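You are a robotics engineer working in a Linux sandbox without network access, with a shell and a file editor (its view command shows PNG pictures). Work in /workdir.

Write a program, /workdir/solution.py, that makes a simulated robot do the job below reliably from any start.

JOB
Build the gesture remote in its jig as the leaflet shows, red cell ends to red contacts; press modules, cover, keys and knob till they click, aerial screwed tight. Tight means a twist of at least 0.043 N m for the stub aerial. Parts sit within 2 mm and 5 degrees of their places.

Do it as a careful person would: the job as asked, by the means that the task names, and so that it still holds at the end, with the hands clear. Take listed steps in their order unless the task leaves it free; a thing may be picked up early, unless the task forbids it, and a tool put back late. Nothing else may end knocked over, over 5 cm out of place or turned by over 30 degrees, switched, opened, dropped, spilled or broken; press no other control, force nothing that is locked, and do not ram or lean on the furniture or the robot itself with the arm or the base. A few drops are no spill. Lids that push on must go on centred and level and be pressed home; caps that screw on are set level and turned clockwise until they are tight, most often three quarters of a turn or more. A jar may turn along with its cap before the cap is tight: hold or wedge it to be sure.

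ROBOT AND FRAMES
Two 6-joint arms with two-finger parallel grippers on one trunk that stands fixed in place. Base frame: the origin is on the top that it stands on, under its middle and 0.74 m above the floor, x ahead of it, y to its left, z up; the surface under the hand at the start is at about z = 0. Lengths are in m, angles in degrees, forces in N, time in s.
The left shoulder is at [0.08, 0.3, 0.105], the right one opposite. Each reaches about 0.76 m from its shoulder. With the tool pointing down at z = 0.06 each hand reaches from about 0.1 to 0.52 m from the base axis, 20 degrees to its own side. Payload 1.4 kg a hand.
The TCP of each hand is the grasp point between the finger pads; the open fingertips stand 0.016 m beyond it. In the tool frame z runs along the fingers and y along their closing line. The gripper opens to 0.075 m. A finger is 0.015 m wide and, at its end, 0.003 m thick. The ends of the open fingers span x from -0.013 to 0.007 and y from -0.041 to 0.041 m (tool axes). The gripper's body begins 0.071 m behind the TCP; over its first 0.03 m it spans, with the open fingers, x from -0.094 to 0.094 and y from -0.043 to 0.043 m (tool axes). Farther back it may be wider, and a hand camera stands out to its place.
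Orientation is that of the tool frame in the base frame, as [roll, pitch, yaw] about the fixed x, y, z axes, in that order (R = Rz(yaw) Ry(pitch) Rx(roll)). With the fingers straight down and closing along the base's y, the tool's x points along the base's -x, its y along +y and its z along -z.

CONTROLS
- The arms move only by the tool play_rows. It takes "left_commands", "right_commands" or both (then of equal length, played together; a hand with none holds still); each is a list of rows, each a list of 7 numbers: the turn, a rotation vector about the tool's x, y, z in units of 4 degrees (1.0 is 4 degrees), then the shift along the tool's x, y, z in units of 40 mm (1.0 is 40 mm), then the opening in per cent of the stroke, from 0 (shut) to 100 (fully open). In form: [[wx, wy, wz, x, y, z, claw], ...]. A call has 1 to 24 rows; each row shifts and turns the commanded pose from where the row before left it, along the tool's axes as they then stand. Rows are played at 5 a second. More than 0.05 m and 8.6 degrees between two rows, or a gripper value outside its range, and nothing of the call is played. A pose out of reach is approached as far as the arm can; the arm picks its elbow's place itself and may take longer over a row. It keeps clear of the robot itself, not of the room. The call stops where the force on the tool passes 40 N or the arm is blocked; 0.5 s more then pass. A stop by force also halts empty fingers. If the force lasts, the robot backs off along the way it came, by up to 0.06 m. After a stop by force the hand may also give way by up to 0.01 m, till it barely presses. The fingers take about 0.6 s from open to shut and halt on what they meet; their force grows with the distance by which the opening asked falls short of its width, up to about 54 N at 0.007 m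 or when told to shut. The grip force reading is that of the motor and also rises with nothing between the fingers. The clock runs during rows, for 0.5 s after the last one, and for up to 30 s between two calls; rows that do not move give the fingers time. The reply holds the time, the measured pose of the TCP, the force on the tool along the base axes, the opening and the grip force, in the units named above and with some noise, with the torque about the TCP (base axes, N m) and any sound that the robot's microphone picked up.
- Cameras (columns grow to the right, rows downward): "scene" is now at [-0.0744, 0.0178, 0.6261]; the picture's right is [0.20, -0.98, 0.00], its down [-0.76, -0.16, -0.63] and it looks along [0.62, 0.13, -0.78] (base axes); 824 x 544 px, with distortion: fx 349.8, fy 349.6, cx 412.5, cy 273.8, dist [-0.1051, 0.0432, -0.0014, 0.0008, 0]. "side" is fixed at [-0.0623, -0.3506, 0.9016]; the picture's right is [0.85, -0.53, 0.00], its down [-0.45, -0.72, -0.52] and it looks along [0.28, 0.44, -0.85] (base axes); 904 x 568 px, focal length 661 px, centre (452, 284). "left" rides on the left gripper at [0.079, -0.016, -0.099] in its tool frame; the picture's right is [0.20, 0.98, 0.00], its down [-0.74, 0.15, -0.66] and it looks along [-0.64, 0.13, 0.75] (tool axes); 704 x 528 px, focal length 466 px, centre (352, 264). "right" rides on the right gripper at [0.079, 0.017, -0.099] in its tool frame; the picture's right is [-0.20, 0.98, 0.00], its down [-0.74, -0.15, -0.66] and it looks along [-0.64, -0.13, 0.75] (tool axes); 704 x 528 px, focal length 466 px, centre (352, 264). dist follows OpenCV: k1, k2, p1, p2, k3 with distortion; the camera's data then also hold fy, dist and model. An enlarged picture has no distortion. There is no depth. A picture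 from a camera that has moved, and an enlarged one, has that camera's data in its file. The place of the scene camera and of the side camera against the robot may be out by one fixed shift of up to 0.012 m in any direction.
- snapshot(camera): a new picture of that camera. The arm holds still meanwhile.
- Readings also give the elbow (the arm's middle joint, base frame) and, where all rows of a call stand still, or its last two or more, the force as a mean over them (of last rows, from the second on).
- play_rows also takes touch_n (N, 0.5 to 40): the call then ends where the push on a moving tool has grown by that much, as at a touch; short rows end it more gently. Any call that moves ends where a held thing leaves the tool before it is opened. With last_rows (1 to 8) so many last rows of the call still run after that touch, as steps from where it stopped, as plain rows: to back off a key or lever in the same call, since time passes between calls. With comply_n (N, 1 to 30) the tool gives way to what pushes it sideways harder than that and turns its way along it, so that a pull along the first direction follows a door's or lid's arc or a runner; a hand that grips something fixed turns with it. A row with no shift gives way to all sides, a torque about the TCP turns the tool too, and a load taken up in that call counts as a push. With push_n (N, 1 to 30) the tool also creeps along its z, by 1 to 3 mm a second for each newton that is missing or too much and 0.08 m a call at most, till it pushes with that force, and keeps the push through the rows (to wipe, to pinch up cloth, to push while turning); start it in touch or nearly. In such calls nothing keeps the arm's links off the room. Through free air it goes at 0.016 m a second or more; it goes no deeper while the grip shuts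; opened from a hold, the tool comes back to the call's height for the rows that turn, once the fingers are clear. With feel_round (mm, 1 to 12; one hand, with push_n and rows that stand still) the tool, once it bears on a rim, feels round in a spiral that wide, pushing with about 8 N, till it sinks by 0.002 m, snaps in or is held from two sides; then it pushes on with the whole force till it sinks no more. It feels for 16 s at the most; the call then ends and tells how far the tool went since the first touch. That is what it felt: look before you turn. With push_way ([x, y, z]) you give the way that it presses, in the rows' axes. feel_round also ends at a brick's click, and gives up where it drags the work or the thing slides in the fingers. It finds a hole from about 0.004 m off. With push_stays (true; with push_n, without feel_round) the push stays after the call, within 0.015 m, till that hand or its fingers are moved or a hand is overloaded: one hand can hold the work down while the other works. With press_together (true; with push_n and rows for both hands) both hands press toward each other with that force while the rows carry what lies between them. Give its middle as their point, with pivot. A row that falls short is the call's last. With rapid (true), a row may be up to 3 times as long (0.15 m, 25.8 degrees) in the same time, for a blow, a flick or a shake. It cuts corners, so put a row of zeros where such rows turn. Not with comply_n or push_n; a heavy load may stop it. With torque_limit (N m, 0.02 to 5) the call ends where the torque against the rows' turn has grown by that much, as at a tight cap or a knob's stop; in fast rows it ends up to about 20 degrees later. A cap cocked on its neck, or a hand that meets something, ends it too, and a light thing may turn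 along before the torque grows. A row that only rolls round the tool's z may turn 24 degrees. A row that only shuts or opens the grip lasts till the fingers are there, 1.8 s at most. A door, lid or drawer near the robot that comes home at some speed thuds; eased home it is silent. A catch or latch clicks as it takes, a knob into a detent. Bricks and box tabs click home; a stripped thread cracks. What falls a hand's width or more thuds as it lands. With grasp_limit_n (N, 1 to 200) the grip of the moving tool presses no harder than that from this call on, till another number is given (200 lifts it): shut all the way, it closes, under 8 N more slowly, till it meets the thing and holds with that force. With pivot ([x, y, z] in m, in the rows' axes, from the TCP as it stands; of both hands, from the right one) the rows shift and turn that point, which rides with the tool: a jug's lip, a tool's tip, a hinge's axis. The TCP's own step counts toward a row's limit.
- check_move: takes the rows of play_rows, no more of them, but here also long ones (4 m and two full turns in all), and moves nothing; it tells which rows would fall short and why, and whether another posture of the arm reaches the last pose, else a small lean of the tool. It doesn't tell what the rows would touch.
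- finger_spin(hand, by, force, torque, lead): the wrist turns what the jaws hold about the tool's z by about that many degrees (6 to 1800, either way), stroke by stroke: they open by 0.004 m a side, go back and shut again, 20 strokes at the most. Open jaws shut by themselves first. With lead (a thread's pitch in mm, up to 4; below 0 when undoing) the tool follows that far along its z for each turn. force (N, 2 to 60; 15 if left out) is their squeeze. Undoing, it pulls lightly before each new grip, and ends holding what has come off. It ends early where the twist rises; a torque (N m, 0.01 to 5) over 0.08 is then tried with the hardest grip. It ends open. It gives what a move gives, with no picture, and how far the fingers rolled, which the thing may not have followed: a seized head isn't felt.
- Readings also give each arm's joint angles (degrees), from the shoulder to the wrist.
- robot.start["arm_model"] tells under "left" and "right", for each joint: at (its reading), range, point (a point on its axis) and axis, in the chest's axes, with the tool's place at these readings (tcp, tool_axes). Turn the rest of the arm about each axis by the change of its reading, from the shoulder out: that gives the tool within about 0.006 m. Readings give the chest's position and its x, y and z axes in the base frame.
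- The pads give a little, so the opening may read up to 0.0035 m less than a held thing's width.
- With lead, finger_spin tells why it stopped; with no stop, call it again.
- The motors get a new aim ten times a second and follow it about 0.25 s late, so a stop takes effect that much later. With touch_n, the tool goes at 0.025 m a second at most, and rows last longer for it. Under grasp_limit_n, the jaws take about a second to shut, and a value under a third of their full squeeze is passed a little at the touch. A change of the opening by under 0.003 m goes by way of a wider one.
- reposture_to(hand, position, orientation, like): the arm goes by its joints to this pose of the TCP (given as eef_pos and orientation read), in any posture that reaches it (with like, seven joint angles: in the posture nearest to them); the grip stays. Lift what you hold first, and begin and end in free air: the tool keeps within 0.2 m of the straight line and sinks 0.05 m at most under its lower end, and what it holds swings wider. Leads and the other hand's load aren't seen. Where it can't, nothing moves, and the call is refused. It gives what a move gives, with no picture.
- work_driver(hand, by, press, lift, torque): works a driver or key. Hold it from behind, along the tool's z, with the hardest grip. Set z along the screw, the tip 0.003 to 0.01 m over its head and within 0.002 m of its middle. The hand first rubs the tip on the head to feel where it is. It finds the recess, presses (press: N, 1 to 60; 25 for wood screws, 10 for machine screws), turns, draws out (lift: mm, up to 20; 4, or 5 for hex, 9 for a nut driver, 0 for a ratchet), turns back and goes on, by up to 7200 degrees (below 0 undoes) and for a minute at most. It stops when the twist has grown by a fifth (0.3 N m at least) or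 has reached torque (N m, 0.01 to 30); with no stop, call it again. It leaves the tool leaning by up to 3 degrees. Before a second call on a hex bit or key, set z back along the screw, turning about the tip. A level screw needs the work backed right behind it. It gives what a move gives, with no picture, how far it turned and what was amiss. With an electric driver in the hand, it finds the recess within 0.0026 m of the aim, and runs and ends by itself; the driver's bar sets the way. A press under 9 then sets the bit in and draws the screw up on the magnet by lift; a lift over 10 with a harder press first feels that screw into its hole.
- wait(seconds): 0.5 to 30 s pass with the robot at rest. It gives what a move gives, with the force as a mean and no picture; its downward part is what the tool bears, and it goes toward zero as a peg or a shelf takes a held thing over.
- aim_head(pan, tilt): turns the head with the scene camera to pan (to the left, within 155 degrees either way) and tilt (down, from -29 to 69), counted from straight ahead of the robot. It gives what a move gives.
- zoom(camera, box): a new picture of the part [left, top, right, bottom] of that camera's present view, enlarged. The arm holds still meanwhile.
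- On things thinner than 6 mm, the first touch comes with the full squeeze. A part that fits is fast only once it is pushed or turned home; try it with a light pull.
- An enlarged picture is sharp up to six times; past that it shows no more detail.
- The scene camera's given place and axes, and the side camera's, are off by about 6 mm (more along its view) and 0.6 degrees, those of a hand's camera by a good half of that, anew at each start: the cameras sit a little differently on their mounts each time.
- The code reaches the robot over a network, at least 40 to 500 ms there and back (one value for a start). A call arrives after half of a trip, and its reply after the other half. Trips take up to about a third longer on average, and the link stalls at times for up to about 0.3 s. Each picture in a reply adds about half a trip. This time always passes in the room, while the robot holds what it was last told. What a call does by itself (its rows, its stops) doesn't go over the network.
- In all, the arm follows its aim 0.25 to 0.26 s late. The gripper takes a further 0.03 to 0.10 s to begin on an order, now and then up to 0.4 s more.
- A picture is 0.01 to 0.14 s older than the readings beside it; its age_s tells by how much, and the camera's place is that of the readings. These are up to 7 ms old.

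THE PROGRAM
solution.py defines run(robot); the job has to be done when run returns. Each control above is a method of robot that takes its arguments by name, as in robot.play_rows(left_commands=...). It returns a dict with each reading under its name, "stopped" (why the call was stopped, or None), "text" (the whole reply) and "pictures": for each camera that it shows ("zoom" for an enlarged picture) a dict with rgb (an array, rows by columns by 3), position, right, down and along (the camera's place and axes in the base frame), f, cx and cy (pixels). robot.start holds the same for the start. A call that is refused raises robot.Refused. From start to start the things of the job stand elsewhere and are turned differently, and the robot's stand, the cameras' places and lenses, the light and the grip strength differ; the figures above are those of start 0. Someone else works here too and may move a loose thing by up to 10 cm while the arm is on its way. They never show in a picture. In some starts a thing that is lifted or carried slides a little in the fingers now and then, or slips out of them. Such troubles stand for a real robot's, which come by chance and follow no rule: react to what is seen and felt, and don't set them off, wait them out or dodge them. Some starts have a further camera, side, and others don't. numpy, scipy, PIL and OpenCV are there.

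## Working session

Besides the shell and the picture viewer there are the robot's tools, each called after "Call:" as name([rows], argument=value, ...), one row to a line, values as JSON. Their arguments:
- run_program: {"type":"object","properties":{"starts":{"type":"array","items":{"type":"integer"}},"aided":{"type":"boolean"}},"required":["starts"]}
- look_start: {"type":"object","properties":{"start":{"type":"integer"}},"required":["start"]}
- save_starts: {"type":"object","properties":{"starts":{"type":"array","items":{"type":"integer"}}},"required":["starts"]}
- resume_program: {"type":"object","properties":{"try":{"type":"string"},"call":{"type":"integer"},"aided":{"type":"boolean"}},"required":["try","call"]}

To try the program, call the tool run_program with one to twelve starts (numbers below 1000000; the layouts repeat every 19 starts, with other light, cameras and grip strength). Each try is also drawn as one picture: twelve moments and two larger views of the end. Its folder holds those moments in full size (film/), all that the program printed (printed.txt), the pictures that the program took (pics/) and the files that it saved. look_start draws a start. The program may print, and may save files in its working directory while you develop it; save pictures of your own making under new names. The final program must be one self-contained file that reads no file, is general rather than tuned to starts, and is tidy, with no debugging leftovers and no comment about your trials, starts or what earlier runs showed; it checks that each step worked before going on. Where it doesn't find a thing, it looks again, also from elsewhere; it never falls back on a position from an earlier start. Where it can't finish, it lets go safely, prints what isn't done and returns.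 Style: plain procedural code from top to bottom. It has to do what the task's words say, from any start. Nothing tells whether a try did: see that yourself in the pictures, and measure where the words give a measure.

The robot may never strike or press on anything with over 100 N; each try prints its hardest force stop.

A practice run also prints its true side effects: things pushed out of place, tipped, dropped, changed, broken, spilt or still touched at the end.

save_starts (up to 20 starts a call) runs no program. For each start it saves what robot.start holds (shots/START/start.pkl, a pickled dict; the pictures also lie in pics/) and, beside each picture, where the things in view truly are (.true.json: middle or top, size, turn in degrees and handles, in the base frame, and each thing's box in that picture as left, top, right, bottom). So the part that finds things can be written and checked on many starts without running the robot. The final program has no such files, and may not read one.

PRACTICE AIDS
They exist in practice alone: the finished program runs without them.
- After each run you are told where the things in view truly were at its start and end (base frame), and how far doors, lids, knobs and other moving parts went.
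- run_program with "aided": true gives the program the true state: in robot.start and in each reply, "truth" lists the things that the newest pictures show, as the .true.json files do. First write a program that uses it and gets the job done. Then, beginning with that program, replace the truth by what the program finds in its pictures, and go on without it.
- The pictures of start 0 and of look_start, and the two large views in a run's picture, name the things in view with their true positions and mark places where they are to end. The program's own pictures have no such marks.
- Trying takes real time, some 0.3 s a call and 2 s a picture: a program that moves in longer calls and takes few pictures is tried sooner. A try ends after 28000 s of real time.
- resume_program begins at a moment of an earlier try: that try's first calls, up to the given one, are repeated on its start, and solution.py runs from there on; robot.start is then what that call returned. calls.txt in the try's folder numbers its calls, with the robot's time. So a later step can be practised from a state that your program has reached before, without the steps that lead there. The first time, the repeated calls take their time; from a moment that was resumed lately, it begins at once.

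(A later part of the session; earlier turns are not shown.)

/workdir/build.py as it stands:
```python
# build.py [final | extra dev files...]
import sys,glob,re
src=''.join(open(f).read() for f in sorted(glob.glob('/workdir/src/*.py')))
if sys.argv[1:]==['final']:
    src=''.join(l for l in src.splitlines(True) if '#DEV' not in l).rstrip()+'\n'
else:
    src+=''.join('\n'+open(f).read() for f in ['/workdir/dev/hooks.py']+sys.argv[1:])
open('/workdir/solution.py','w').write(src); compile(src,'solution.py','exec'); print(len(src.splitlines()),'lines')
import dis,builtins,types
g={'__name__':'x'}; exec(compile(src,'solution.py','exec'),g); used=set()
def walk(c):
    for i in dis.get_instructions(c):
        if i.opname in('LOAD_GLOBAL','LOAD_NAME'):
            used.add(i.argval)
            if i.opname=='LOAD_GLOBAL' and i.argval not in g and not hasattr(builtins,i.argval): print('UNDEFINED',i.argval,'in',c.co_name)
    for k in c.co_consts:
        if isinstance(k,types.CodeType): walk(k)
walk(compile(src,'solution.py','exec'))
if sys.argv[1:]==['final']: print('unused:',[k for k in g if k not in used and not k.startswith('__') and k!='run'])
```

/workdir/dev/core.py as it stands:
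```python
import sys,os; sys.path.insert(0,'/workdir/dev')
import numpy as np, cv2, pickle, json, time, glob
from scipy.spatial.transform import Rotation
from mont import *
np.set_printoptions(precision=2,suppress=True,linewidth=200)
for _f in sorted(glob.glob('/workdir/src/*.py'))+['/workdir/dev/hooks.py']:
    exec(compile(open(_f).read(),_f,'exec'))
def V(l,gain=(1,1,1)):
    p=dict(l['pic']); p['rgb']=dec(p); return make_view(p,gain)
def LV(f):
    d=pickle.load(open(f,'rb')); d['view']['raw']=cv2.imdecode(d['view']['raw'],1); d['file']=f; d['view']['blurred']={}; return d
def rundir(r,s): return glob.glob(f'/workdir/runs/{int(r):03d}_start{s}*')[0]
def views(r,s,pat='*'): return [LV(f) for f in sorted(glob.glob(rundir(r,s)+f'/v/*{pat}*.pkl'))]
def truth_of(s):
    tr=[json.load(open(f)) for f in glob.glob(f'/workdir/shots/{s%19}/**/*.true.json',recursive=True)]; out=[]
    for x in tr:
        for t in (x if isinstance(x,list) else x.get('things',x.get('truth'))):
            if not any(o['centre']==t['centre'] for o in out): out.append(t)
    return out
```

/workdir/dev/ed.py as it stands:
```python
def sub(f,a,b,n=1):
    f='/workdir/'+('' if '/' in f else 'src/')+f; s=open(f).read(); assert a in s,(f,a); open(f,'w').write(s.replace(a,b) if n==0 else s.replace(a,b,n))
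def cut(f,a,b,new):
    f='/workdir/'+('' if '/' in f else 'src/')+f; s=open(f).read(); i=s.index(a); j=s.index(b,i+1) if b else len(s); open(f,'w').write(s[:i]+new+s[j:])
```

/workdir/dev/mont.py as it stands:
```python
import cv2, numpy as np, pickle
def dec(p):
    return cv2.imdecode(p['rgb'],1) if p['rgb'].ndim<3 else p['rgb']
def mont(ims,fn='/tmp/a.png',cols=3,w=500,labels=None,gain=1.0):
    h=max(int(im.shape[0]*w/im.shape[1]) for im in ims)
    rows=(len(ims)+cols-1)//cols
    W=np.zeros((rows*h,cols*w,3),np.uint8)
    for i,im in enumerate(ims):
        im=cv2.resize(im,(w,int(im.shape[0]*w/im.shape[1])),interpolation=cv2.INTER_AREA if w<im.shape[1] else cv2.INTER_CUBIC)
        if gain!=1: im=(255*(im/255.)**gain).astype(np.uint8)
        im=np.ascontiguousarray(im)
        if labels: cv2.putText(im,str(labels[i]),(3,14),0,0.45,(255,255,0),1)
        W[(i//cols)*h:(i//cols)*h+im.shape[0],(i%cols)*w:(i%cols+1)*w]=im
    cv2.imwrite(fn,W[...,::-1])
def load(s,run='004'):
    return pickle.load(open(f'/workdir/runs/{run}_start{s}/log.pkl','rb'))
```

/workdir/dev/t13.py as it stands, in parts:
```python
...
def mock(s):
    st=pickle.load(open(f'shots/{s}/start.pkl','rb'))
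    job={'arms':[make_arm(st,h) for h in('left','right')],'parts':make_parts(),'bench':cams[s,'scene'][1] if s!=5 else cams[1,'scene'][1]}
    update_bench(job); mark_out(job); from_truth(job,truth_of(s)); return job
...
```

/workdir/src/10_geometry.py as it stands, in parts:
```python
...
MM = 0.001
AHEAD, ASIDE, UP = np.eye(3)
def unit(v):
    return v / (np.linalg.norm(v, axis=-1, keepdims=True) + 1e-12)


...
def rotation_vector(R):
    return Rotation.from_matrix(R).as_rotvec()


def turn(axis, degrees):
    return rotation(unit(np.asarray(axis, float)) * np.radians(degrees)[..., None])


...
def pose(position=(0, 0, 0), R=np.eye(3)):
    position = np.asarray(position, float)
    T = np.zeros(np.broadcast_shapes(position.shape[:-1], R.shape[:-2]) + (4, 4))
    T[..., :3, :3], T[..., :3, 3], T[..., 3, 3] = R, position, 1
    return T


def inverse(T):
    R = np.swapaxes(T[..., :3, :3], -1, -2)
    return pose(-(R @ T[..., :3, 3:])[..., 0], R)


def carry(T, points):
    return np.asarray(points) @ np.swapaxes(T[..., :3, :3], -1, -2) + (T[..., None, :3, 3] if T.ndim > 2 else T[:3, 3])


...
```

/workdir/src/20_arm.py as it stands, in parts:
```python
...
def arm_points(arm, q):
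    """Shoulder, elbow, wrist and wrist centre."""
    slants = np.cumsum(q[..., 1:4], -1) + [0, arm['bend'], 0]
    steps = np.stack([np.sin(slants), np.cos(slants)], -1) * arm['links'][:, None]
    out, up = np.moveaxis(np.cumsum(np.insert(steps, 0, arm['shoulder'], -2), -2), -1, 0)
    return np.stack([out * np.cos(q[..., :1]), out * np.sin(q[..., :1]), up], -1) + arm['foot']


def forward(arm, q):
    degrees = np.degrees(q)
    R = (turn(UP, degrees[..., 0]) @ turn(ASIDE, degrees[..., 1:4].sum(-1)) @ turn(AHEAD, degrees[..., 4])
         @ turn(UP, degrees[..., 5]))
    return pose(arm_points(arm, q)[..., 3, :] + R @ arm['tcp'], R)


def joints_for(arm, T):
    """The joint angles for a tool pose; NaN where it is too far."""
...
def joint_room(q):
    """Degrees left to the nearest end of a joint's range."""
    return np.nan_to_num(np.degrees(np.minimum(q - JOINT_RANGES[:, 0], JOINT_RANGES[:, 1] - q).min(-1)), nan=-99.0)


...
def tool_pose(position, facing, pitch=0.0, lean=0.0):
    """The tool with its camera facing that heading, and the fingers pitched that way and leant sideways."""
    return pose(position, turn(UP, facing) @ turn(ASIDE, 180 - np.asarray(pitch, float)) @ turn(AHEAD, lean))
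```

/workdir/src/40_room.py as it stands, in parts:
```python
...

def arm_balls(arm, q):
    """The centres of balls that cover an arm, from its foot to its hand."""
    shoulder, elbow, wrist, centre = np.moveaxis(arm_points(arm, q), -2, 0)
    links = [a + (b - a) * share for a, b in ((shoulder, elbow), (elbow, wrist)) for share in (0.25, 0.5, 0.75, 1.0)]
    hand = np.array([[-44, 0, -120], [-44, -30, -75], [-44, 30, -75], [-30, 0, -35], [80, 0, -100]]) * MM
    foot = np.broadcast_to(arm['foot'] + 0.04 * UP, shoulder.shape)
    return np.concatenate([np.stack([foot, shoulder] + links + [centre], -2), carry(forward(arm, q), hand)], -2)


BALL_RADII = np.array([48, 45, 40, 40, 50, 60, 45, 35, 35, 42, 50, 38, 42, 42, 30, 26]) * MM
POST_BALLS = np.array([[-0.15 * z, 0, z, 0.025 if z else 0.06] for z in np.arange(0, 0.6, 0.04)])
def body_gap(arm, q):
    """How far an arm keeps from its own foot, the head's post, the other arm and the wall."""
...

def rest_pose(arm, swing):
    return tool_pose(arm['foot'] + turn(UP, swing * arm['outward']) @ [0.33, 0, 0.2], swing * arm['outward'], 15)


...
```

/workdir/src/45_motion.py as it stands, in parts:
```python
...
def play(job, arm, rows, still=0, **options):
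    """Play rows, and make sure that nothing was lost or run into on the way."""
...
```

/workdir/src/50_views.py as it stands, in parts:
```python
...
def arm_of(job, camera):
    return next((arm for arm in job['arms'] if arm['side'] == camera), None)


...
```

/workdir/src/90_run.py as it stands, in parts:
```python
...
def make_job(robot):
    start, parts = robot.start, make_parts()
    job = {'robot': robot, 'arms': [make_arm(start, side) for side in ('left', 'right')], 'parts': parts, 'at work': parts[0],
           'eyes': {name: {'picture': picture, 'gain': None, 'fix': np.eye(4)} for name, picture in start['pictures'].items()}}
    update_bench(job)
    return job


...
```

```bash
cd /workdir; cat > /tmp/t.py <<'EOF'
import sys; sys.path.insert(0,'/workdir/dev')
from core import *
for f in sorted(glob.glob('runs/021_start41/cp/*'))+sorted(glob.glob('runs/020_start23/cp/00[78]*')):
    job,_,n=pickle.load(open(f,'rb'))
    for a in job['arms']:
        if a['parked'] is None and ('radio' in f or 'buzzer' in f or '23' in f):
            q=joints_for(a,a['read']); b=arm_balls(a,q)
            own=np.linalg.norm(b[11:,None]-b[None,:7],axis=-1)-BALL_RADII[:7]-BALL_RADII[11:,None]
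            oth=np.linalg.norm(b[3:,None]-a['keep off'][:,:3],axis=-1)-a['keep off'][:,3]-BALL_RADII[3:,None]
            print(os.path.basename(f)[:16],a['side'],np.degrees(q).round(),a['read'][:3,3].round(3),'gap %.0f'%(body_gap(a,q)*1000),'own %.0f'%(own.min()*1000),np.unravel_index(own.argmin(),own.shape)[0],np.unravel_index(own.argmin(),own.shape)[1],'oth %.0f'%(oth.min()*1000),[int(x) for x in np.unravel_index(oth.argmin(),oth.shape)], 'cam',b[-1].round(3))
print(a['foot'],a['shoulder'],a['links'],a['tcp'])
EOF
python /tmp/t.py; grep -l check_move dev/* old/* 2>/dev/null
```

```text
0085_after_radio right [ 88. -46. 150.  47.  36.  45.] [ 0.14 -0.14  0.07] gap 25 own 10 4 1 oth 108 [10, 4] cam [ 0.03 -0.21  0.09]
0097_after_radio right [ 109.  -44.  150.   64.   34. -108.] [ 0.14 -0.13  0.1 ] gap 21 own 6 2 1 oth 100 [9, 3] cam [ 0.14 -0.13  0.23]
0107_after_radio right [ 89. -47. 150.  48.  36.  45.] [ 0.13 -0.14  0.08] gap 24 own 9 4 1 oth 107 [10, 4] cam [ 0.03 -0.21  0.09]
0115_after_radio right [ 96. -42. 131.  68.  38.  16.] [ 0.14 -0.16  0.15] gap 18 own 3 4 2 oth 108 [10, 5] cam [ 0.07 -0.26  0.18]
0122_after_radio right [ 88. -47. 150.  46.  35.  44.] [ 0.14 -0.13  0.07] gap 26 own 11 4 1 oth 108 [10, 4] cam [ 0.03 -0.2   0.09]
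0126_after_radio right [ 110.  -45.  152.   63.   34. -106.] [ 0.14 -0.13  0.09] gap 17 own 2 2 1 oth 102 [9, 3] cam [ 0.14 -0.13  0.22]
0135_after_radio right [ 89. -47. 150.  48.  36.  45.] [ 0.13 -0.14  0.08] gap 24 own 9 4 1 oth 108 [10, 4] cam [ 0.03 -0.21  0.09]
0143_after_buzze left [ 40. -34. 140.  45.   3.   0.] [0.22 0.42 0.08] gap 11 own -4 4 1 oth 134 [2, 8] cam [0.12 0.35 0.13]
0147_after_buzze left [ 63.  25. 110.  78.  22. -31.] [0.22 0.43 0.05] gap 78 own 87 4 6 oth 324 [0, 5] cam [0.22 0.43 0.18]
0161_after_buzze left [ 50. -35. 140.  47.  14.  17.] [0.21 0.43 0.09] gap 17 own 2 4 1 oth 115 [2, 8] cam [0.1  0.38 0.13]
0166_after_buzze left [ 35.   3. 121.  59.  -0.  15.] [0.23 0.43 0.04] gap 76 own 61 4 2 oth 264 [2, 9] cam [0.16 0.41 0.15]
0192_after_buzze left [  -1.    3.  116.   72.  -35. -107.] [0.31 0.36 0.07] gap 136 own 121 2 2 oth 250 [2, 9] cam [0.34 0.24 0.1 ]
0233_after_green right [ 83.  -4. 138.  39.  42. -99.] [ 0.23 -0.07  0.07] gap 59 own 110 2 1 oth 59 [7, 4] cam [ 0.22 -0.07  0.2 ]
0079_after_cell. left [ 14. -15. 139.  77.  25. -37.] [0.16 0.23 0.09] gap 23 own 8 2 1 oth 211 [2, 9] cam [0.14 0.22 0.21]
[ 0.06 -0.3   0.  ] (np.float64(0.020000249998437532), np.float64(0.105)) [0.26 0.25 0.07] [0.04 0.   0.17]
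```

```bash
cd /workdir; cat > dev/x_body.py <<'EOF'
def run(robot):
    job = make_job(robot); arm = job['arms'][0]; rng = np.random.default_rng(1); out = []
    arm['wall'], arm['keep off'] = 9, POST_BALLS
    def row(A, B):
        D = inverse(A) @ B
        return [float(x) for x in np.r_[np.degrees(rotation_vector(D[:3, :3])) / 4, D[:3, 3] / 0.04]] + [40.0]
    t0 = time.time()
    while len(out) < 1500 and time.time() - t0 < 500:
        r, a, z = rng.uniform(0.04, 0.26), rng.uniform(-60, 60), rng.uniform(0.012, 0.17) * rng.uniform(0.3, 1) + 0.012
        tilt, way = rng.uniform(0, 52), rng.uniform(0, 360)
        T = pose(arm['foot'] + turn(UP, a) @ [r, 0, z], turn(turn(UP, way) @ AHEAD, tilt) @ tool_pose(np.zeros(3), rng.uniform(0, 360))[:3, :3])
        q = joints_for(arm, T)
        if not joint_room(q) > 2: continue
        b = arm_balls(arm, q)
        own = (np.linalg.norm(b[11:, None] - b[None, :5], axis=-1) - BALL_RADII[:5] - BALL_RADII[11:, None]).min()
        if not -0.03 < own < 0.04 or b[:, 2].min() < 0.02: continue
        q0 = joints_for(arm, arm['read']); q1 = q.copy(); q1[1:4] = q0[1:4]
        way = forward(arm, np.vstack([np.linspace(q0, q1, 4), np.linspace(q1, q, 5)[1:]]))
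        try:
            rep = robot.check_move(left_commands=[row(A, B) for A, B in zip(way, way[1:])])
        except robot.Refused as e:
            rep = {'text': 'REFUSED ' + str(e)}
        out.append((q, own, {k: v for k, v in rep.items() if k != 'pictures'}))
        if len(out) < 4: print(own, rep['text'][:500])
    pickle.dump(out, open('body.pkl', 'wb'))
EOF
python build.py dev/x_body.py
```

```text
2389 lines
```

Call:
run_program(starts=[0])

```text
start 0: the program ran to its end; ended at 257 s after 1500 calls; force stops 0; side effects: none; picture: runs/022_start0/film.png
truly, at the start (base frame, m): red-tipped cell middle [0.148, 0.19, 0.007], turned 166.0 degrees; red-tipped cell middle [0.273, 0.256, 0.025], turned 97.0 degrees; red-tipped cell middle [0.213, 0.564, 0.007], turned -173.0 degrees; main board middle [0.44, 0.375, 0.043], turned -90.0 degrees; tilt module middle [0.229, -0.246, 0.006], turned -22.0 degrees; screen module middle [0.483, 0.044, 0.025], turned 98.0 degrees; radio module middle [0.19, -0.113, 0.007], turned 111.0 degrees; buzzer middle [0.348, 0.417, 0.025], turned 110.0 degrees; remote cover middle [0.403, -0.147, 0.036], turned 0.0 degrees; blue key cap middle [0.161, -0.164, 0.006], turned -3.0 degrees; purple key cap middle [0.213, 0.234, 0.024], turned -155.0 degrees; yellow key cap middle [0.211, -0.159, 0.024], turned 48.0 degrees; green key cap middle [0.145, 0.004, 0.006], turned -137.0 degrees; red key cap middle [0.262, 0.047, 0.024], turned -23.0 degrees; white key cap middle [0.156, 0.121, 0.006], turned 164.0 degrees; speed knob middle [0.171, 0.235, 0.008], turned 62.0 degrees
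truly, at the end (base frame, m): red-tipped cell middle [0.148, 0.19, 0.007], turned 166.0 degrees; red-tipped cell middle [0.273, 0.256, 0.025], turned 97.0 degrees; red-tipped cell middle [0.213, 0.564, 0.007], turned -173.0 degrees; main board middle [0.44, 0.375, 0.043], turned -90.0 degrees; tilt module middle [0.229, -0.246, 0.006], turned -22.0 degrees; screen module middle [0.483, 0.044, 0.025], turned 98.0 degrees; radio module middle [0.19, -0.113, 0.007], turned 111.0 degrees; buzzer middle [0.348, 0.417, 0.025], turned 110.0 degrees; remote cover middle [0.403, -0.147, 0.036], turned 0.0 degrees; blue key cap middle [0.161, -0.164, 0.006], turned -3.0 degrees; purple key cap middle [0.213, 0.234, 0.024], turned -155.0 degrees; yellow key cap middle [0.211, -0.159, 0.024], turned 48.0 degrees; green key cap middle [0.145, 0.004, 0.006], turned -137.0 degrees; red key cap middle [0.262, 0.047, 0.024], turned -23.0 degrees; white key cap middle [0.156, 0.121, 0.006], turned 164.0 degrees; speed knob middle [0.171, 0.235, 0.008], turned 62.0 degrees
0.027047271803331045 every row is in reach
-0.0013243146452244572 left hand would fall short: row 7 (row 7: the arm would meet the robot's body; short by 0.016 m and 1.0 degrees; no clear posture reaches the last pose from here; it does with the tool turned by [0.0, 15.0, 0.0] degrees about the base axes)
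0.036827615248887606 every row is in reach
```

```bash
cd /workdir; cp runs/022_start0/body.pkl dev/body.pkl; cat > dev/t25.py <<'EOF'
from t13 import *
import re,collections
D=pickle.load(open('dev/body.pkl','rb')); job=mock(0); arm=job['arms'][0]
kind=[]
for q,own,r in D:
    t=r['text']; rows=[int(x) for x in re.findall(r'row (\d+):',t)]
    kind.append('ok' if 'every row' in t else 'ref' if 'REFUSED' in t else ('body' if 'body' in t else 'other')+('7' if 7 in rows else 'early'))
print(collections.Counter(kind)); kind=np.array(kind)
Q=np.array([d[0] for d in D]); own=np.array([d[1] for d in D])
use=(kind=='ok')|(kind=='body7'); Q=Q[use]; own=own[use]; hit=kind[use]=='body7'
for lo in range(-30,40,5):
    m=(own>=lo*MM)&(own<(lo+5)*MM); print(lo,m.sum(),'%.2f'%hit[m].mean(),end=' | ')
print()
b=arm_balls(arm,Q); G=np.linalg.norm(b[:,11:,None]-b[:,None,:5],axis=-1)-BALL_RADII[:5]-BALL_RADII[11:,None]
k=G.reshape(len(Q),-1).argmin(1)
for i in np.unique(k):
    m=k==i; print(divmod(int(i),5),m.sum(),'hit own max %.0f'%(own[m&hit].max()*1000 if (m&hit).any() else np.nan),'free own min %.0f'%(own[m&~hit].min()*1000 if (m&~hit).any() else np.nan))
pickle.dump((Q,hit),open('dev/body2.pkl','wb'))
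EOF
python dev/t25.py
```

```text
Counter({'ok': 748, 'body7': 697, 'bodyearly': 55})
-30 89 0.98 | -25 87 0.95 | -20 98 0.93 | -15 109 0.83 | -10 106 0.75 | -5 111 0.69 | 0 117 0.52 | 5 94 0.49 | 10 106 0.31 | 15 108 0.19 | 20 108 0.14 | 25 119 0.08 | 30 80 0.04 | 35 113 0.02 | 
(0, 1) 10 hit own max -23 free own min 20
(1, 1) 328 hit own max 37 free own min -11
(2, 0) 4 hit own max 2 free own min -2
(2, 1) 345 hit own max 29 free own min -18
(3, 0) 1 hit own max 27 free own min nan
(3, 1) 32 hit own max 30 free own min 18
(4, 0) 5 hit own max 10 free own min -1
(4, 1) 330 hit own max 21 free own min -23
(4, 2) 331 hit own max 34 free own min -26
(4, 3) 59 hit own max 39 free own min -5
```

```bash
cd /workdir; cat > dev/t26.py <<'EOF'
from t13 import *
from scipy.optimize import least_squares
Q,hit=pickle.load(open('dev/body2.pkl','rb')); job=mock(0); arm=job['arms'][0]
P=arm_points(arm,Q)*1000; T=forward(arm,Q); T[:,:3,3]*=1000; foot=arm['foot']*1000
def gaps(x,nh,pairs=False):
    H=x[:4*nh].reshape(nh,4); b=x[4*nh:]
    h=carry(T,H[:,:3])
    up=P[:,1]-P[:,0]
    B=np.stack([np.broadcast_to(foot+[0,0,b[0]],up.shape),P[:,0]]+[P[:,0]+up*s for s in (0.125,0.25,0.375,0.5,0.625,0.75)],1)
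    R=np.r_[b[1],45,b[2],b[3],b[4],b[5],b[5],b[5]]
    G=np.linalg.norm(h[:,:,None]-B[:,None],axis=-1)-R-H[:,3,None]
    return G if pairs else G.min((1,2))
y=np.where(hit,-1,1)
def res(x,nh,tau,x0): return np.r_[np.sqrt(np.logaddexp(0,-y*gaps(x,nh)/tau)+1e-9),(x-x0)/60]
best=None
for seed in range(6):
    rng=np.random.default_rng(seed)
    H=np.array([[-44,0,-120,50],[-44,-30,-75,38],[-44,30,-75,38],[-30,0,-35,30],[80,-10,-100,30],[0,0,0,15],[30,0,-110,35],[-44,0,-170,40]],float); nh=len(H)
    x0=np.r_[H.ravel(),40,48,42,40,40,40]; x=x0+rng.normal(0,6,len(x0))*(seed>0)
    for tau in (8,4,2): x=least_squares(res,x,args=(nh,tau,x0),max_nfev=25).x
    g=gaps(x,nh); c=(res(x,nh,2,x0)**2).sum(); print(seed,round(c),'err',(g*y<0).mean().round(3),'hit max',np.sort(g[hit])[-4:].round(),'free min',np.sort(g[~hit])[:4].round())
    if best is None or c<best[0]: best=(c,x)
x=best[1]; print(x[:4*nh].reshape(nh,4).round(),x[4*nh:].round())
G=gaps(x,nh,True); near=np.abs(G.min((1,2)))<8; k=G.reshape(len(Q),-1).argmin(1)[near]; print(np.bincount(k,minlength=nh*8).reshape(nh,8))
EOF
time python dev/t26.py
```

```text
0 350 err 0.067 hit max [24. 24. 25. 42.] free min [-16. -13. -13. -12.]
1 277 err 0.049 hit max [20. 24. 28. 44.] free min [-21. -13.  -9.  -8.]
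2 356 err 0.062 hit max [15. 24. 25. 33.] free min [-21. -21. -16. -14.]
3 319 err 0.058 hit max [17. 19. 28. 37.] free min [-17. -17. -14. -14.]
4 281 err 0.054 hit max [20. 21. 31. 48.] free min [-18. -14. -13.  -9.]
5 372 err 0.066 hit max [21. 21. 22. 39.] free min [-19. -18. -15. -15.]
[[ -43.   -0. -114.   31.]
 [ -57.   -2.  -59.   57.]
 [ -18.   38.  -54.   30.]
 [ -26.    1.  -15.   35.]
 [  87.  -20. -110.    8.]
 [  -4.  -36.  -43.   24.]
 [  17.   -8. -110.   14.]
 [ -43.   -1. -169.   30.]] [74. 72. 53. 45. 41. 44.]
[[ 0  0  0  0  0  0  0  0]
 [26  7  1  0  0  0  0  0]
 [56 17 11  0  0  0  0  0]
 [15  1  0  0  0  0  0  0]
 [ 9  1 48 22 12  5  0  0]
 [42 15  8  0  0  0  0  0]
 [ 0  0  1  0  0  0  0  0]
 [ 0  0  0  0  0  0  0  0]]
real	1m3.291s
user	1m24.860s
sys	0m14.288s
```

```bash
cd /workdir; cat > dev/t27.py <<'EOF'
from t13 import *
from scipy.optimize import least_squares
Q,hit=pickle.load(open('dev/body2.pkl','rb')); job=mock(0); arm=job['arms'][0]
P=arm_points(arm,Q)*1000; T=forward(arm,Q); T[:,:3,3]*=1000; foot=arm['foot']*1000
up=unit(P[:,1]-P[:,0]); out=np.stack([np.cos(Q[:,0]),np.sin(Q[:,0]),0*Q[:,0]],1); side=np.cross(UP,out); front=np.cross(side,up)
def gaps(x,nh,pairs=False):
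    H=x[:4*nh].reshape(nh,4); b=x[4*nh:]
    h=carry(T,H[:,:3])
    d=h-foot-[b[0],0,0]
    # upright capsule, upper-arm capsule
    g1=np.sqrt(d[...,0]**2+d[...,1]**2+(d[...,2]-np.clip(d[...,2],b[1],b[2]))**2)-b[3]
    e=h-(P[:,0]+front*b[4])[:,None]; s=np.clip(np.einsum('nhi,ni->nh',e,up),b[5],260)
    g2=np.linalg.norm(e-s[...,None]*up[:,None],axis=-1)-b[6]
    G=np.stack([g1,g2],-1)-H[:,3,None]
    return G if pairs else G.min((1,2))
y=np.where(hit,-1,1)
def res(x,nh,tau,x0): return np.r_[np.sqrt(np.logaddexp(0,-y*gaps(x,nh)/tau)+1e-9),(x-x0)/80]
best=None
for seed in range(8):
    rng=np.random.default_rng(seed)
    H=np.array([[-44,0,-120,40],[-60,-35,-65,30],[-60,35,-65,30],[-15,-35,-65,30],[-15,35,-65,30],[-30,0,-25,25],[80,-10,-100,20],[0,0,0,15]],float); nh=len(H)
    x0=np.r_[H.ravel(),0,30,90,55,0,0,42]; x=x0+rng.normal(0,8,len(x0))*(seed>0)
    for tau in (8,4,2,1): x=least_squares(res,x,args=(nh,tau,x0),max_nfev=25).x
    g=gaps(x,nh); c=(res(x,nh,2,x0)**2).sum(); print(seed,round(c),'err',(g*y<0).mean().round(3),'hit max',np.sort(g[hit])[-6:].round(),'free min',np.sort(g[~hit])[:4].round())
    if best is None or c<best[0]: best=(c,x)
x=best[1]; print(x[:4*nh].reshape(nh,4).round(),x[4*nh:].round())
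G=gaps(x,nh,True); g=G.min((1,2)); near=np.abs(g)<8; k=G.reshape(len(Q),-1).argmin(1); print(np.bincount(k[near],minlength=nh*2).reshape(nh,2).T)
for i in np.argsort(g*y)[:12]: print(hit[i],round(g[i]),divmod(int(k[i]),2),np.degrees(Q[i]).round(),(T[i,:3,3]-foot).round())
EOF
time python dev/t27.py
```

```text
0 226 err 0.061 hit max [ 6.  8.  9.  9. 11. 16.] free min [-24. -19. -15. -11.]
1 181 err 0.048 hit max [ 5.  5.  7.  8. 10. 13.] free min [-16. -14. -10.  -8.]
2 249 err 0.061 hit max [10. 10. 11. 16. 23. 26.] free min [-16. -11.  -9.  -9.]
3 259 err 0.065 hit max [11. 11. 13. 21. 22. 31.] free min [-10. -10.  -9.  -9.]
4 261 err 0.061 hit max [10. 10. 12. 23. 23. 24.] free min [-13. -12. -10. -10.]
5 226 err 0.06 hit max [ 6.  7.  9. 10. 11. 16.] free min [-24. -19. -15. -11.]
6 226 err 0.058 hit max [ 6.  7.  8.  9. 11. 12.] free min [-24. -18. -15. -11.]
7 204 err 0.053 hit max [ 6.  6.  8.  9.  9. 15.] free min [-20. -16. -12. -12.]
[[ -44.    0. -120.   40.]
 [ -78.  -54.  -60.   33.]
 [ -68.   26.  -58.   53.]
 [  -2.  -38.  -57.   42.]
 [ -10.   48.  -70.   35.]
 [ -14.   37.   -3.   37.]
 [  77.  -19. -116.   34.]
 [  -9.  -51.   15.   12.]] [-82.  30. -36. 140.   6.  -7.  23.]
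[[  0   7   7   0   4  23   7  11]
 [  1  20  14  47  42  28 122   4]]
False -16 (6, 0) [-83. -20. 147.  48. -38. -32.] [  99. -131.   31.]
False -14 (6, 0) [ 69. -32. 150.  57.  28.  56.] [86. 95. 27.]
True 13 (6, 0) [ 49.  -8. 143.  64.  45.  84.] [145.  33.  28.]
False -10 (5, 0) [ -2.   7. 140.  67.  -5. -22.] [64. -3. 18.]
True 10 (6, 1) [-64.   8. 127.  76.  -2.   2.] [ 57. -98.  53.]
True 8 (7, 0) [-29.  -4. 137.  77.  35. 102.] [  68. -108.   36.]
False -8 (6, 1) [ 34. -26. 144.  71.  41.   3.] [119. -48.  87.]
False -7 (5, 1) [ 47. -40. 135.  79. -11. -80.] [86. 78. 99.]
True 7 (5, 0) [ 72.  20. 121.  81.   4. -25.] [ 65. 106.  51.]
False -6 (2, 0) [ 60. -31. 166.  49.  47. -61.] [162. -14.  44.]
True 5 (6, 1) [-13. -17. 140.  53.   3.  -4.] [148. -47.  35.]
True 5 (6, 1) [-63. -19. 138.  58. -25. -15.] [ 122. -104.   60.]
real	0m25.149s
user	0m49.145s
sys	0m0.052s
```

```bash
cd /workdir; cat > dev/t27.py <<'EOF'
from t13 import *
from scipy.optimize import least_squares
Q,hit=pickle.load(open('dev/body2.pkl','rb')); job=mock(0); arm=job['arms'][0]
P=arm_points(arm,Q)*1000; T=forward(arm,Q); T[:,:3,3]*=1000; foot=arm['foot']*1000
up=unit(P[:,1]-P[:,0]); out=np.stack([np.cos(Q[:,0]),np.sin(Q[:,0]),0*Q[:,0]],1); side=np.cross(UP,out); front=np.cross(side,up)
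def gaps(x,nh,pairs=False):
    H=x[:4*nh].reshape(nh,4); b=x[4*nh:]
    h=carry(T,H[:,:3])
    d=h-foot
    g1=np.sqrt(d[...,0]**2+d[...,1]**2+(d[...,2]-np.clip(d[...,2],0,b[0]))**2)-b[1]
    e=h-(P[:,0]+front*b[2])[:,None]; s=np.clip(np.einsum('nhi,ni->nh',e,up),b[3],260)
    g2=np.linalg.norm(e-s[...,None]*up[:,None],axis=-1)-b[4]
    o=np.stack([d[...,0]-b[5],np.maximum(d[...,1]-b[6],-b[7]-d[...,1]),d[...,2]-b[8]],-1)
    g3=np.linalg.norm(o.clip(0),axis=-1)+o.max(-1).clip(None,0)
    G=np.stack([g1,g2,g3],-1)-H[:,3,None]
    return G if pairs else G.min((1,2))
y=np.where(hit,-1,1)
def res(x,nh,tau,x0): return np.r_[np.sqrt(np.logaddexp(0,-y*gaps(x,nh)/tau)+1e-9),(x-x0)/50]
best=None
for seed in range(14):
    rng=np.random.default_rng(seed)
    H=np.array([[-60,-35,-65,30],[-60,35,-65,30],[-15,-35,-65,30],[-15,35,-65,30],[-30,0,-25,25],[80,-10,-100,20],[0,-15,0,15],[0,15,0,15]],float); nh=len(H)
    x0=np.r_[H.ravel(),70,50,0,0,42,40,100,100,20]; x=x0+rng.normal(0,8,len(x0))*(seed>0)
    for tau in (8,4,2,1): x=least_squares(res,x,args=(nh,tau,x0),max_nfev=25).x
    g=gaps(x,nh); c=(res(x,nh,2,x0)**2).sum(); print(seed,round(c),(g*y<0).mean().round(3),x[4*nh:].round())
    if best is None or c<best[0]: best=(c,x)
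x=best[1]; print(x[:4*nh].reshape(nh,4).round(),x[4*nh:].round())
G=gaps(x,nh,True); g=G.min((1,2)); near=np.abs(g)<8; k=G.reshape(len(Q),-1).argmin(1); print(np.bincount(k[near],minlength=nh*3).reshape(nh,3).T)
print('hit max',np.sort(g[hit])[-6:].round(),'free min',np.sort(g[~hit])[:6].round())
EOF
time python dev/t27.py
```

```text
0 114 0.03 [ 71.  45.  -0.  -8.  40.  40. 100. 104.  52.]
1 122 0.032 [110.  47.  -6. -24.  29.  33. 102. 103.  40.]
2 123 0.03 [110.  53.  -6. -23.  35.  39. 105. 109.  46.]
3 143 0.043 [101.  55. -34.   5.  53.  33. 121. 108.  37.]
4 151 0.037 [106.  52. -11. -29.  35.  33. 115. 103.  42.]
5 126 0.028 [107.  51.  -1. -26.  27.  35. 105. 105.  40.]
6 117 0.033 [ 76.  38.  -8.  -8.  40.  34.  98. 103.  44.]
7 123 0.031 [110.  50.  -5. -23.  32.  36. 103. 106.  43.]
8 121 0.03 [109.  48.  -4. -22.  27.  35.  88. 105.  40.]
9 115 0.031 [ 71.  39.  -4.  -8.  38.  35.  98. 101.  47.]
10 128 0.035 [105.  55. -29.   6.  51.  39. 106. 107.  44.]
11 123 0.033 [112.  47. -10. -23.  34.  34. 102. 103.  40.]
12 117 0.033 [ 74.  40.   0.  -7.  36.  36.  96. 103.  48.]
13 125 0.031 [108.  48.  -1. -24.  24.  32. 100. 101.  40.]
[[ -89.  -54.  -58.   15.]
 [ -72.   52.  -60.   21.]
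 [  -2.  -36.  -55.   30.]
 [  -9.   50.  -68.   21.]
 [ -44.  -38.  -47.   26.]
 [  82.  -20. -114.   18.]
 [  -6.  -33.    2.   14.]
 [  -8.   34.   -6.   20.]] [ 71.  45.  -0.  -8.  40.  40. 100. 104.  52.]
[[  0   1   1   0   0   1   2   4]
 [  8  15  40  41  12 115   5  30]
 [  5   7   4   5   4   3  18  25]]
hit max [2. 3. 3. 4. 5. 5.] free min [-7. -4. -3. -3. -3. -3.]
real	1m15.215s
user	2m27.317s
sys	0m0.059s
```

```bash
cd /workdir; cat > /tmp/e.py <<'EOF'
import sys; sys.path.insert(0,'/workdir/dev')
from ed import *
cut('src/40_room.py','def arm_balls(','def rest_pose','''HAND_BALLS = np.array([(-44, 0, -120, 45), (82, 20, -114, 19)] + [(x, side * y, z, radius) for side in (-1, 1) for x, y, z, radius in [
    (-84, 52, -58, 18), (-44, 40, -50, 24), (-5, 42, -60, 26), (-7, 33, -2, 17)]]) * MM
BALL_RADII = np.r_[np.array([48, 45, 40, 40, 50, 60, 45, 35, 35, 42, 50]) * MM, HAND_BALLS[:, 3]]
POST_BALLS = np.array([[-0.15 * z, 0, z, 0.025 if z else 0.06] for z in np.arange(0, 0.6, 0.04)])


def arm_balls(arm, q):
    """The centres of balls that cover an arm, from its foot to its hand."""
    shoulder, elbow, wrist, centre = np.moveaxis(arm_points(arm, q), -2, 0)
    links = [a + (b - a) * share for a, b in ((shoulder, elbow), (elbow, wrist)) for share in (0.25, 0.5, 0.75, 1.0)]
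    foot = np.broadcast_to(arm['foot'] + 0.04 * UP, shoulder.shape)
    hand = carry(forward(arm, q), HAND_BALLS[:, :3] * [1, -arm['outward'], 1])
    return np.concatenate([np.stack([foot, shoulder] + links + [centre], -2), hand], -2)


def rod_gap(points, first, last, radius):
    """How far points lie outside a round rod between two ends."""
    along = last - first
    share = np.clip(np.sum((points - first) * along, -1, keepdims=True) / np.sum(along * along, -1, keepdims=True), 0, 1)
    return np.linalg.norm(points - first - share * along, axis=-1) - radius


def body_gap(arm, q):
    """How far an arm keeps from its own foot and upper arm, the head's post, the other arm and the wall."""
    balls = arm_balls(arm, q).astype(np.float32)
    hand, foot = balls[..., 11:, :], arm['foot']
    others = np.linalg.norm(balls[..., 3:, None, :] - arm['keep off'][:, :3].astype(np.float32), axis=-1) - arm['keep off'][:, 3]
    plate = np.stack([hand[..., 0] - foot[0] - 0.04, np.abs(np.abs(hand[..., 1]) - abs(foot[1])) - 0.103, hand[..., 2] - 0.05], -1)
    own = np.minimum.reduce([rod_gap(hand, foot, foot + 0.07 * UP, 0.045), rod_gap(hand, balls[..., 1:2, :], balls[..., 5:6, :], 0.04),
                             np.linalg.norm(plate.clip(0), axis=-1)])
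    return np.minimum.reduce([(others.min(-1) - BALL_RADII[3:]).min(-1), (own - BALL_RADII[11:]).min(-1),
                              (arm['wall'] - balls[..., 1] - BALL_RADII).min(-1)])


''')
EOF
python /tmp/e.py; cat > dev/x_body.py <<'EOF'
def run(robot):
    job = make_job(robot); rng = np.random.default_rng(2); out = []
    def row(A, B, claw):
        D = inverse(A) @ B
        return [float(x) for x in np.r_[np.degrees(rotation_vector(D[:3, :3])) / 4, D[:3, 3] / 0.04]] + [claw]
    for arm, claw in ((job['arms'][0], 25.0), (job['arms'][1], 80.0), (job['arms'][1], 25.0)):
        arm['wall'], arm['keep off'], arm['claw'] = 9, POST_BALLS, claw
        play(job, arm, [], 4); n = 0
        while n < 600:
            r, a, z = rng.uniform(0.04, 0.33), rng.uniform(-100, 100), rng.uniform(0.0, 0.12) * rng.uniform(0.0, 1) + 0.018
            tilt, way = rng.uniform(0, 52), rng.uniform(0, 360)
            T = pose(arm['foot'] + turn(UP, a) @ [r, 0, z], turn(turn(UP, way) @ AHEAD, tilt) @ tool_pose(np.zeros(3), rng.uniform(0, 360))[:3, :3])
            q = joints_for(arm, T)
            if not joint_room(q) > 2 or T[0, 3] < 0.06: continue
            own = body_gap(arm, q)
            if not -0.015 < own < 0.025: continue
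            q0 = joints_for(arm, arm['read']); q1 = q.copy(); q1[1:4] = q0[1:4]
            way = forward(arm, np.vstack([np.linspace(q0, q1, 4), np.linspace(q1, q, 5)[1:]]))
            try:
                rep = robot.check_move(**{arm['side'] + '_commands': [row(A, B, claw) for A, B in zip(way, way[1:])]})
            except robot.Refused as e:
                rep = {'text': 'REFUSED ' + str(e)}
            out.append((arm['side'], claw, q, own, rep['text'])); n += 1
    pickle.dump(out, open('body.pkl', 'wb'))
EOF
python build.py dev/x_body.py
```

```text
2400 lines
```

Call:
run_program(starts=[0])

```text
start 0: the program ran to its end; ended at 319 s after 1803 calls; force stops 0; side effects: none; picture: runs/023_start0/film.png
truly, at the start (base frame, m): red-tipped cell middle [0.148, 0.19, 0.007], turned 166.0 degrees; red-tipped cell middle [0.273, 0.256, 0.025], turned 97.0 degrees; red-tipped cell middle [0.213, 0.564, 0.007], turned -173.0 degrees; main board middle [0.44, 0.375, 0.043], turned -90.0 degrees; tilt module middle [0.229, -0.246, 0.006], turned -22.0 degrees; screen module middle [0.483, 0.044, 0.025], turned 98.0 degrees; radio module middle [0.19, -0.113, 0.007], turned 111.0 degrees; buzzer middle [0.348, 0.417, 0.025], turned 110.0 degrees; remote cover middle [0.403, -0.147, 0.036], turned 0.0 degrees; blue key cap middle [0.161, -0.164, 0.006], turned -3.0 degrees; purple key cap middle [0.213, 0.234, 0.024], turned -155.0 degrees; yellow key cap middle [0.211, -0.159, 0.024], turned 48.0 degrees; green key cap middle [0.145, 0.004, 0.006], turned -137.0 degrees; red key cap middle [0.262, 0.047, 0.024], turned -23.0 degrees; white key cap middle [0.156, 0.121, 0.006], turned 164.0 degrees; speed knob middle [0.171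, 0.235, 0.008], turned 62.0 degrees
truly, at the end (base frame, m): red-tipped cell middle [0.148, 0.19, 0.007], turned 166.0 degrees; red-tipped cell middle [0.273, 0.256, 0.025], turned 97.0 degrees; red-tipped cell middle [0.213, 0.564, 0.007], turned -173.0 degrees; main board middle [0.44, 0.375, 0.043], turned -90.0 degrees; tilt module middle [0.229, -0.246, 0.006], turned -22.0 degrees; screen module middle [0.483, 0.044, 0.025], turned 98.0 degrees; radio module middle [0.19, -0.113, 0.007], turned 111.0 degrees; buzzer middle [0.348, 0.417, 0.025], turned 110.0 degrees; remote cover middle [0.403, -0.147, 0.036], turned 0.0 degrees; blue key cap middle [0.161, -0.164, 0.006], turned -3.0 degrees; purple key cap middle [0.213, 0.234, 0.024], turned -155.0 degrees; yellow key cap middle [0.211, -0.159, 0.024], turned 48.0 degrees; green key cap middle [0.145, 0.004, 0.006], turned -137.0 degrees; red key cap middle [0.262, 0.047, 0.024], turned -23.0 degrees; white key cap middle [0.156, 0.121, 0.006], turned 164.0 degrees; speed knob middle [0.171, 0.235, 0.008], turned 62.0 degrees
```

```bash
cd /workdir; cp runs/023_start0/body.pkl dev/body3.pkl; cat > dev/t28.py <<'EOF'
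from t13 import *
import re,collections
D=pickle.load(open('dev/body3.pkl','rb')); job=mock(0)
for side,claw in (('left',25),('right',80),('right',25)):
    arm=arm_of(job,side); arm['keep off']=POST_BALLS; arm['wall']=9
    d=[x for x in D if x[:2]==(side,claw)]; kind=[]
    for x in d:
        t=x[4]; rows=[int(v) for v in re.findall(r'row (\d+):',t)]
        kind.append('ok' if 'every row' in t else 'ref' if 'REFUSED' in t else ('body' if 'body' in t else 'other')+('7' if 7 in rows else 'early'))
    kind=np.array(kind); use=(kind=='ok')|(kind=='body7'); Q=np.array([x[2] for x in d])[use]; hit=kind[use]=='body7'; g=body_gap(arm,Q)
    b=arm_balls(arm,Q); post=((np.linalg.norm(b[:,3:,None]-POST_BALLS[:,:3],axis=-1)-POST_BALLS[:,3]).min(-1)-BALL_RADII[3:]).min(-1); ip=np.abs(post-g)<1e-4
    for nm,sel in (('own',~ip),('post',ip)):
        print(side,claw,nm,sel.sum(),' '.join('%d:%d/%d'%(lo,(hit&m).sum(),m.sum()) for lo in range(-15,25,5) for m in [sel&(g>=lo*MM)&(g<(lo+5)*MM)]))
    T=forward(arm,Q)
    for i in np.argsort(-g*hit)[:3]: print('   hit',round(g[i]*1000),np.degrees(Q[i]).round(),(T[i,:3,3]*1000).round(),ip[i])
EOF
python dev/t28.py
```

```text
left 25 own 519 -15:39/62 -10:47/78 -5:33/73 0:6/63 5:3/55 10:2/73 15:0/59 20:0/56
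left 25 post 47 -15:1/2 -10:2/4 -5:1/4 0:0/5 5:0/7 10:0/9 15:0/6 20:0/10
   hit 13 [-60. -67. 158.  41.  12. -20.] [100. 130.  75.] False
   hit 10 [-99. -13. 144.  42. -30. -28.] [ 98. 114.  19.] False
   hit 9 [ 16.  -4. 142.  47. -37. -17.] [181. 428.  18.] False
right 80 own 511 -15:72/74 -10:52/60 -5:35/62 0:18/65 5:1/66 10:0/66 15:0/68 20:0/50
right 80 post 43 -15:1/2 -10:2/2 -5:2/5 0:5/8 5:1/5 10:0/6 15:0/8 20:0/7
   hit 8 [-106.   -6.  134.   82.  -25.  -87.] [  63. -404.   57.] False
   hit 6 [ 75.  -2. 133.  29.  20.  76.] [157.  -7.  22.] True
   hit 5 [ -5. -45. 156.  61.  25. 109.] [ 185. -346.   21.] False
right 25 own 502 -15:46/68 -10:33/61 -5:25/78 0:15/72 5:5/59 10:0/45 15:0/61 20:0/58
right 25 post 38 -15:2/2 -10:0/2 -5:3/4 0:0/4 5:1/6 10:0/8 15:0/4 20:0/8
   hit 8 [ 11. -29. 147.  57.   3.  21.] [ 172. -272.   30.] False
   hit 8 [ 80. -10. 139.  40.  33. 100.] [157. -61.  26.] True
   hit 6 [-10. -24. 156.  38. -36.   9.] [ 204. -222.   18.] False
```

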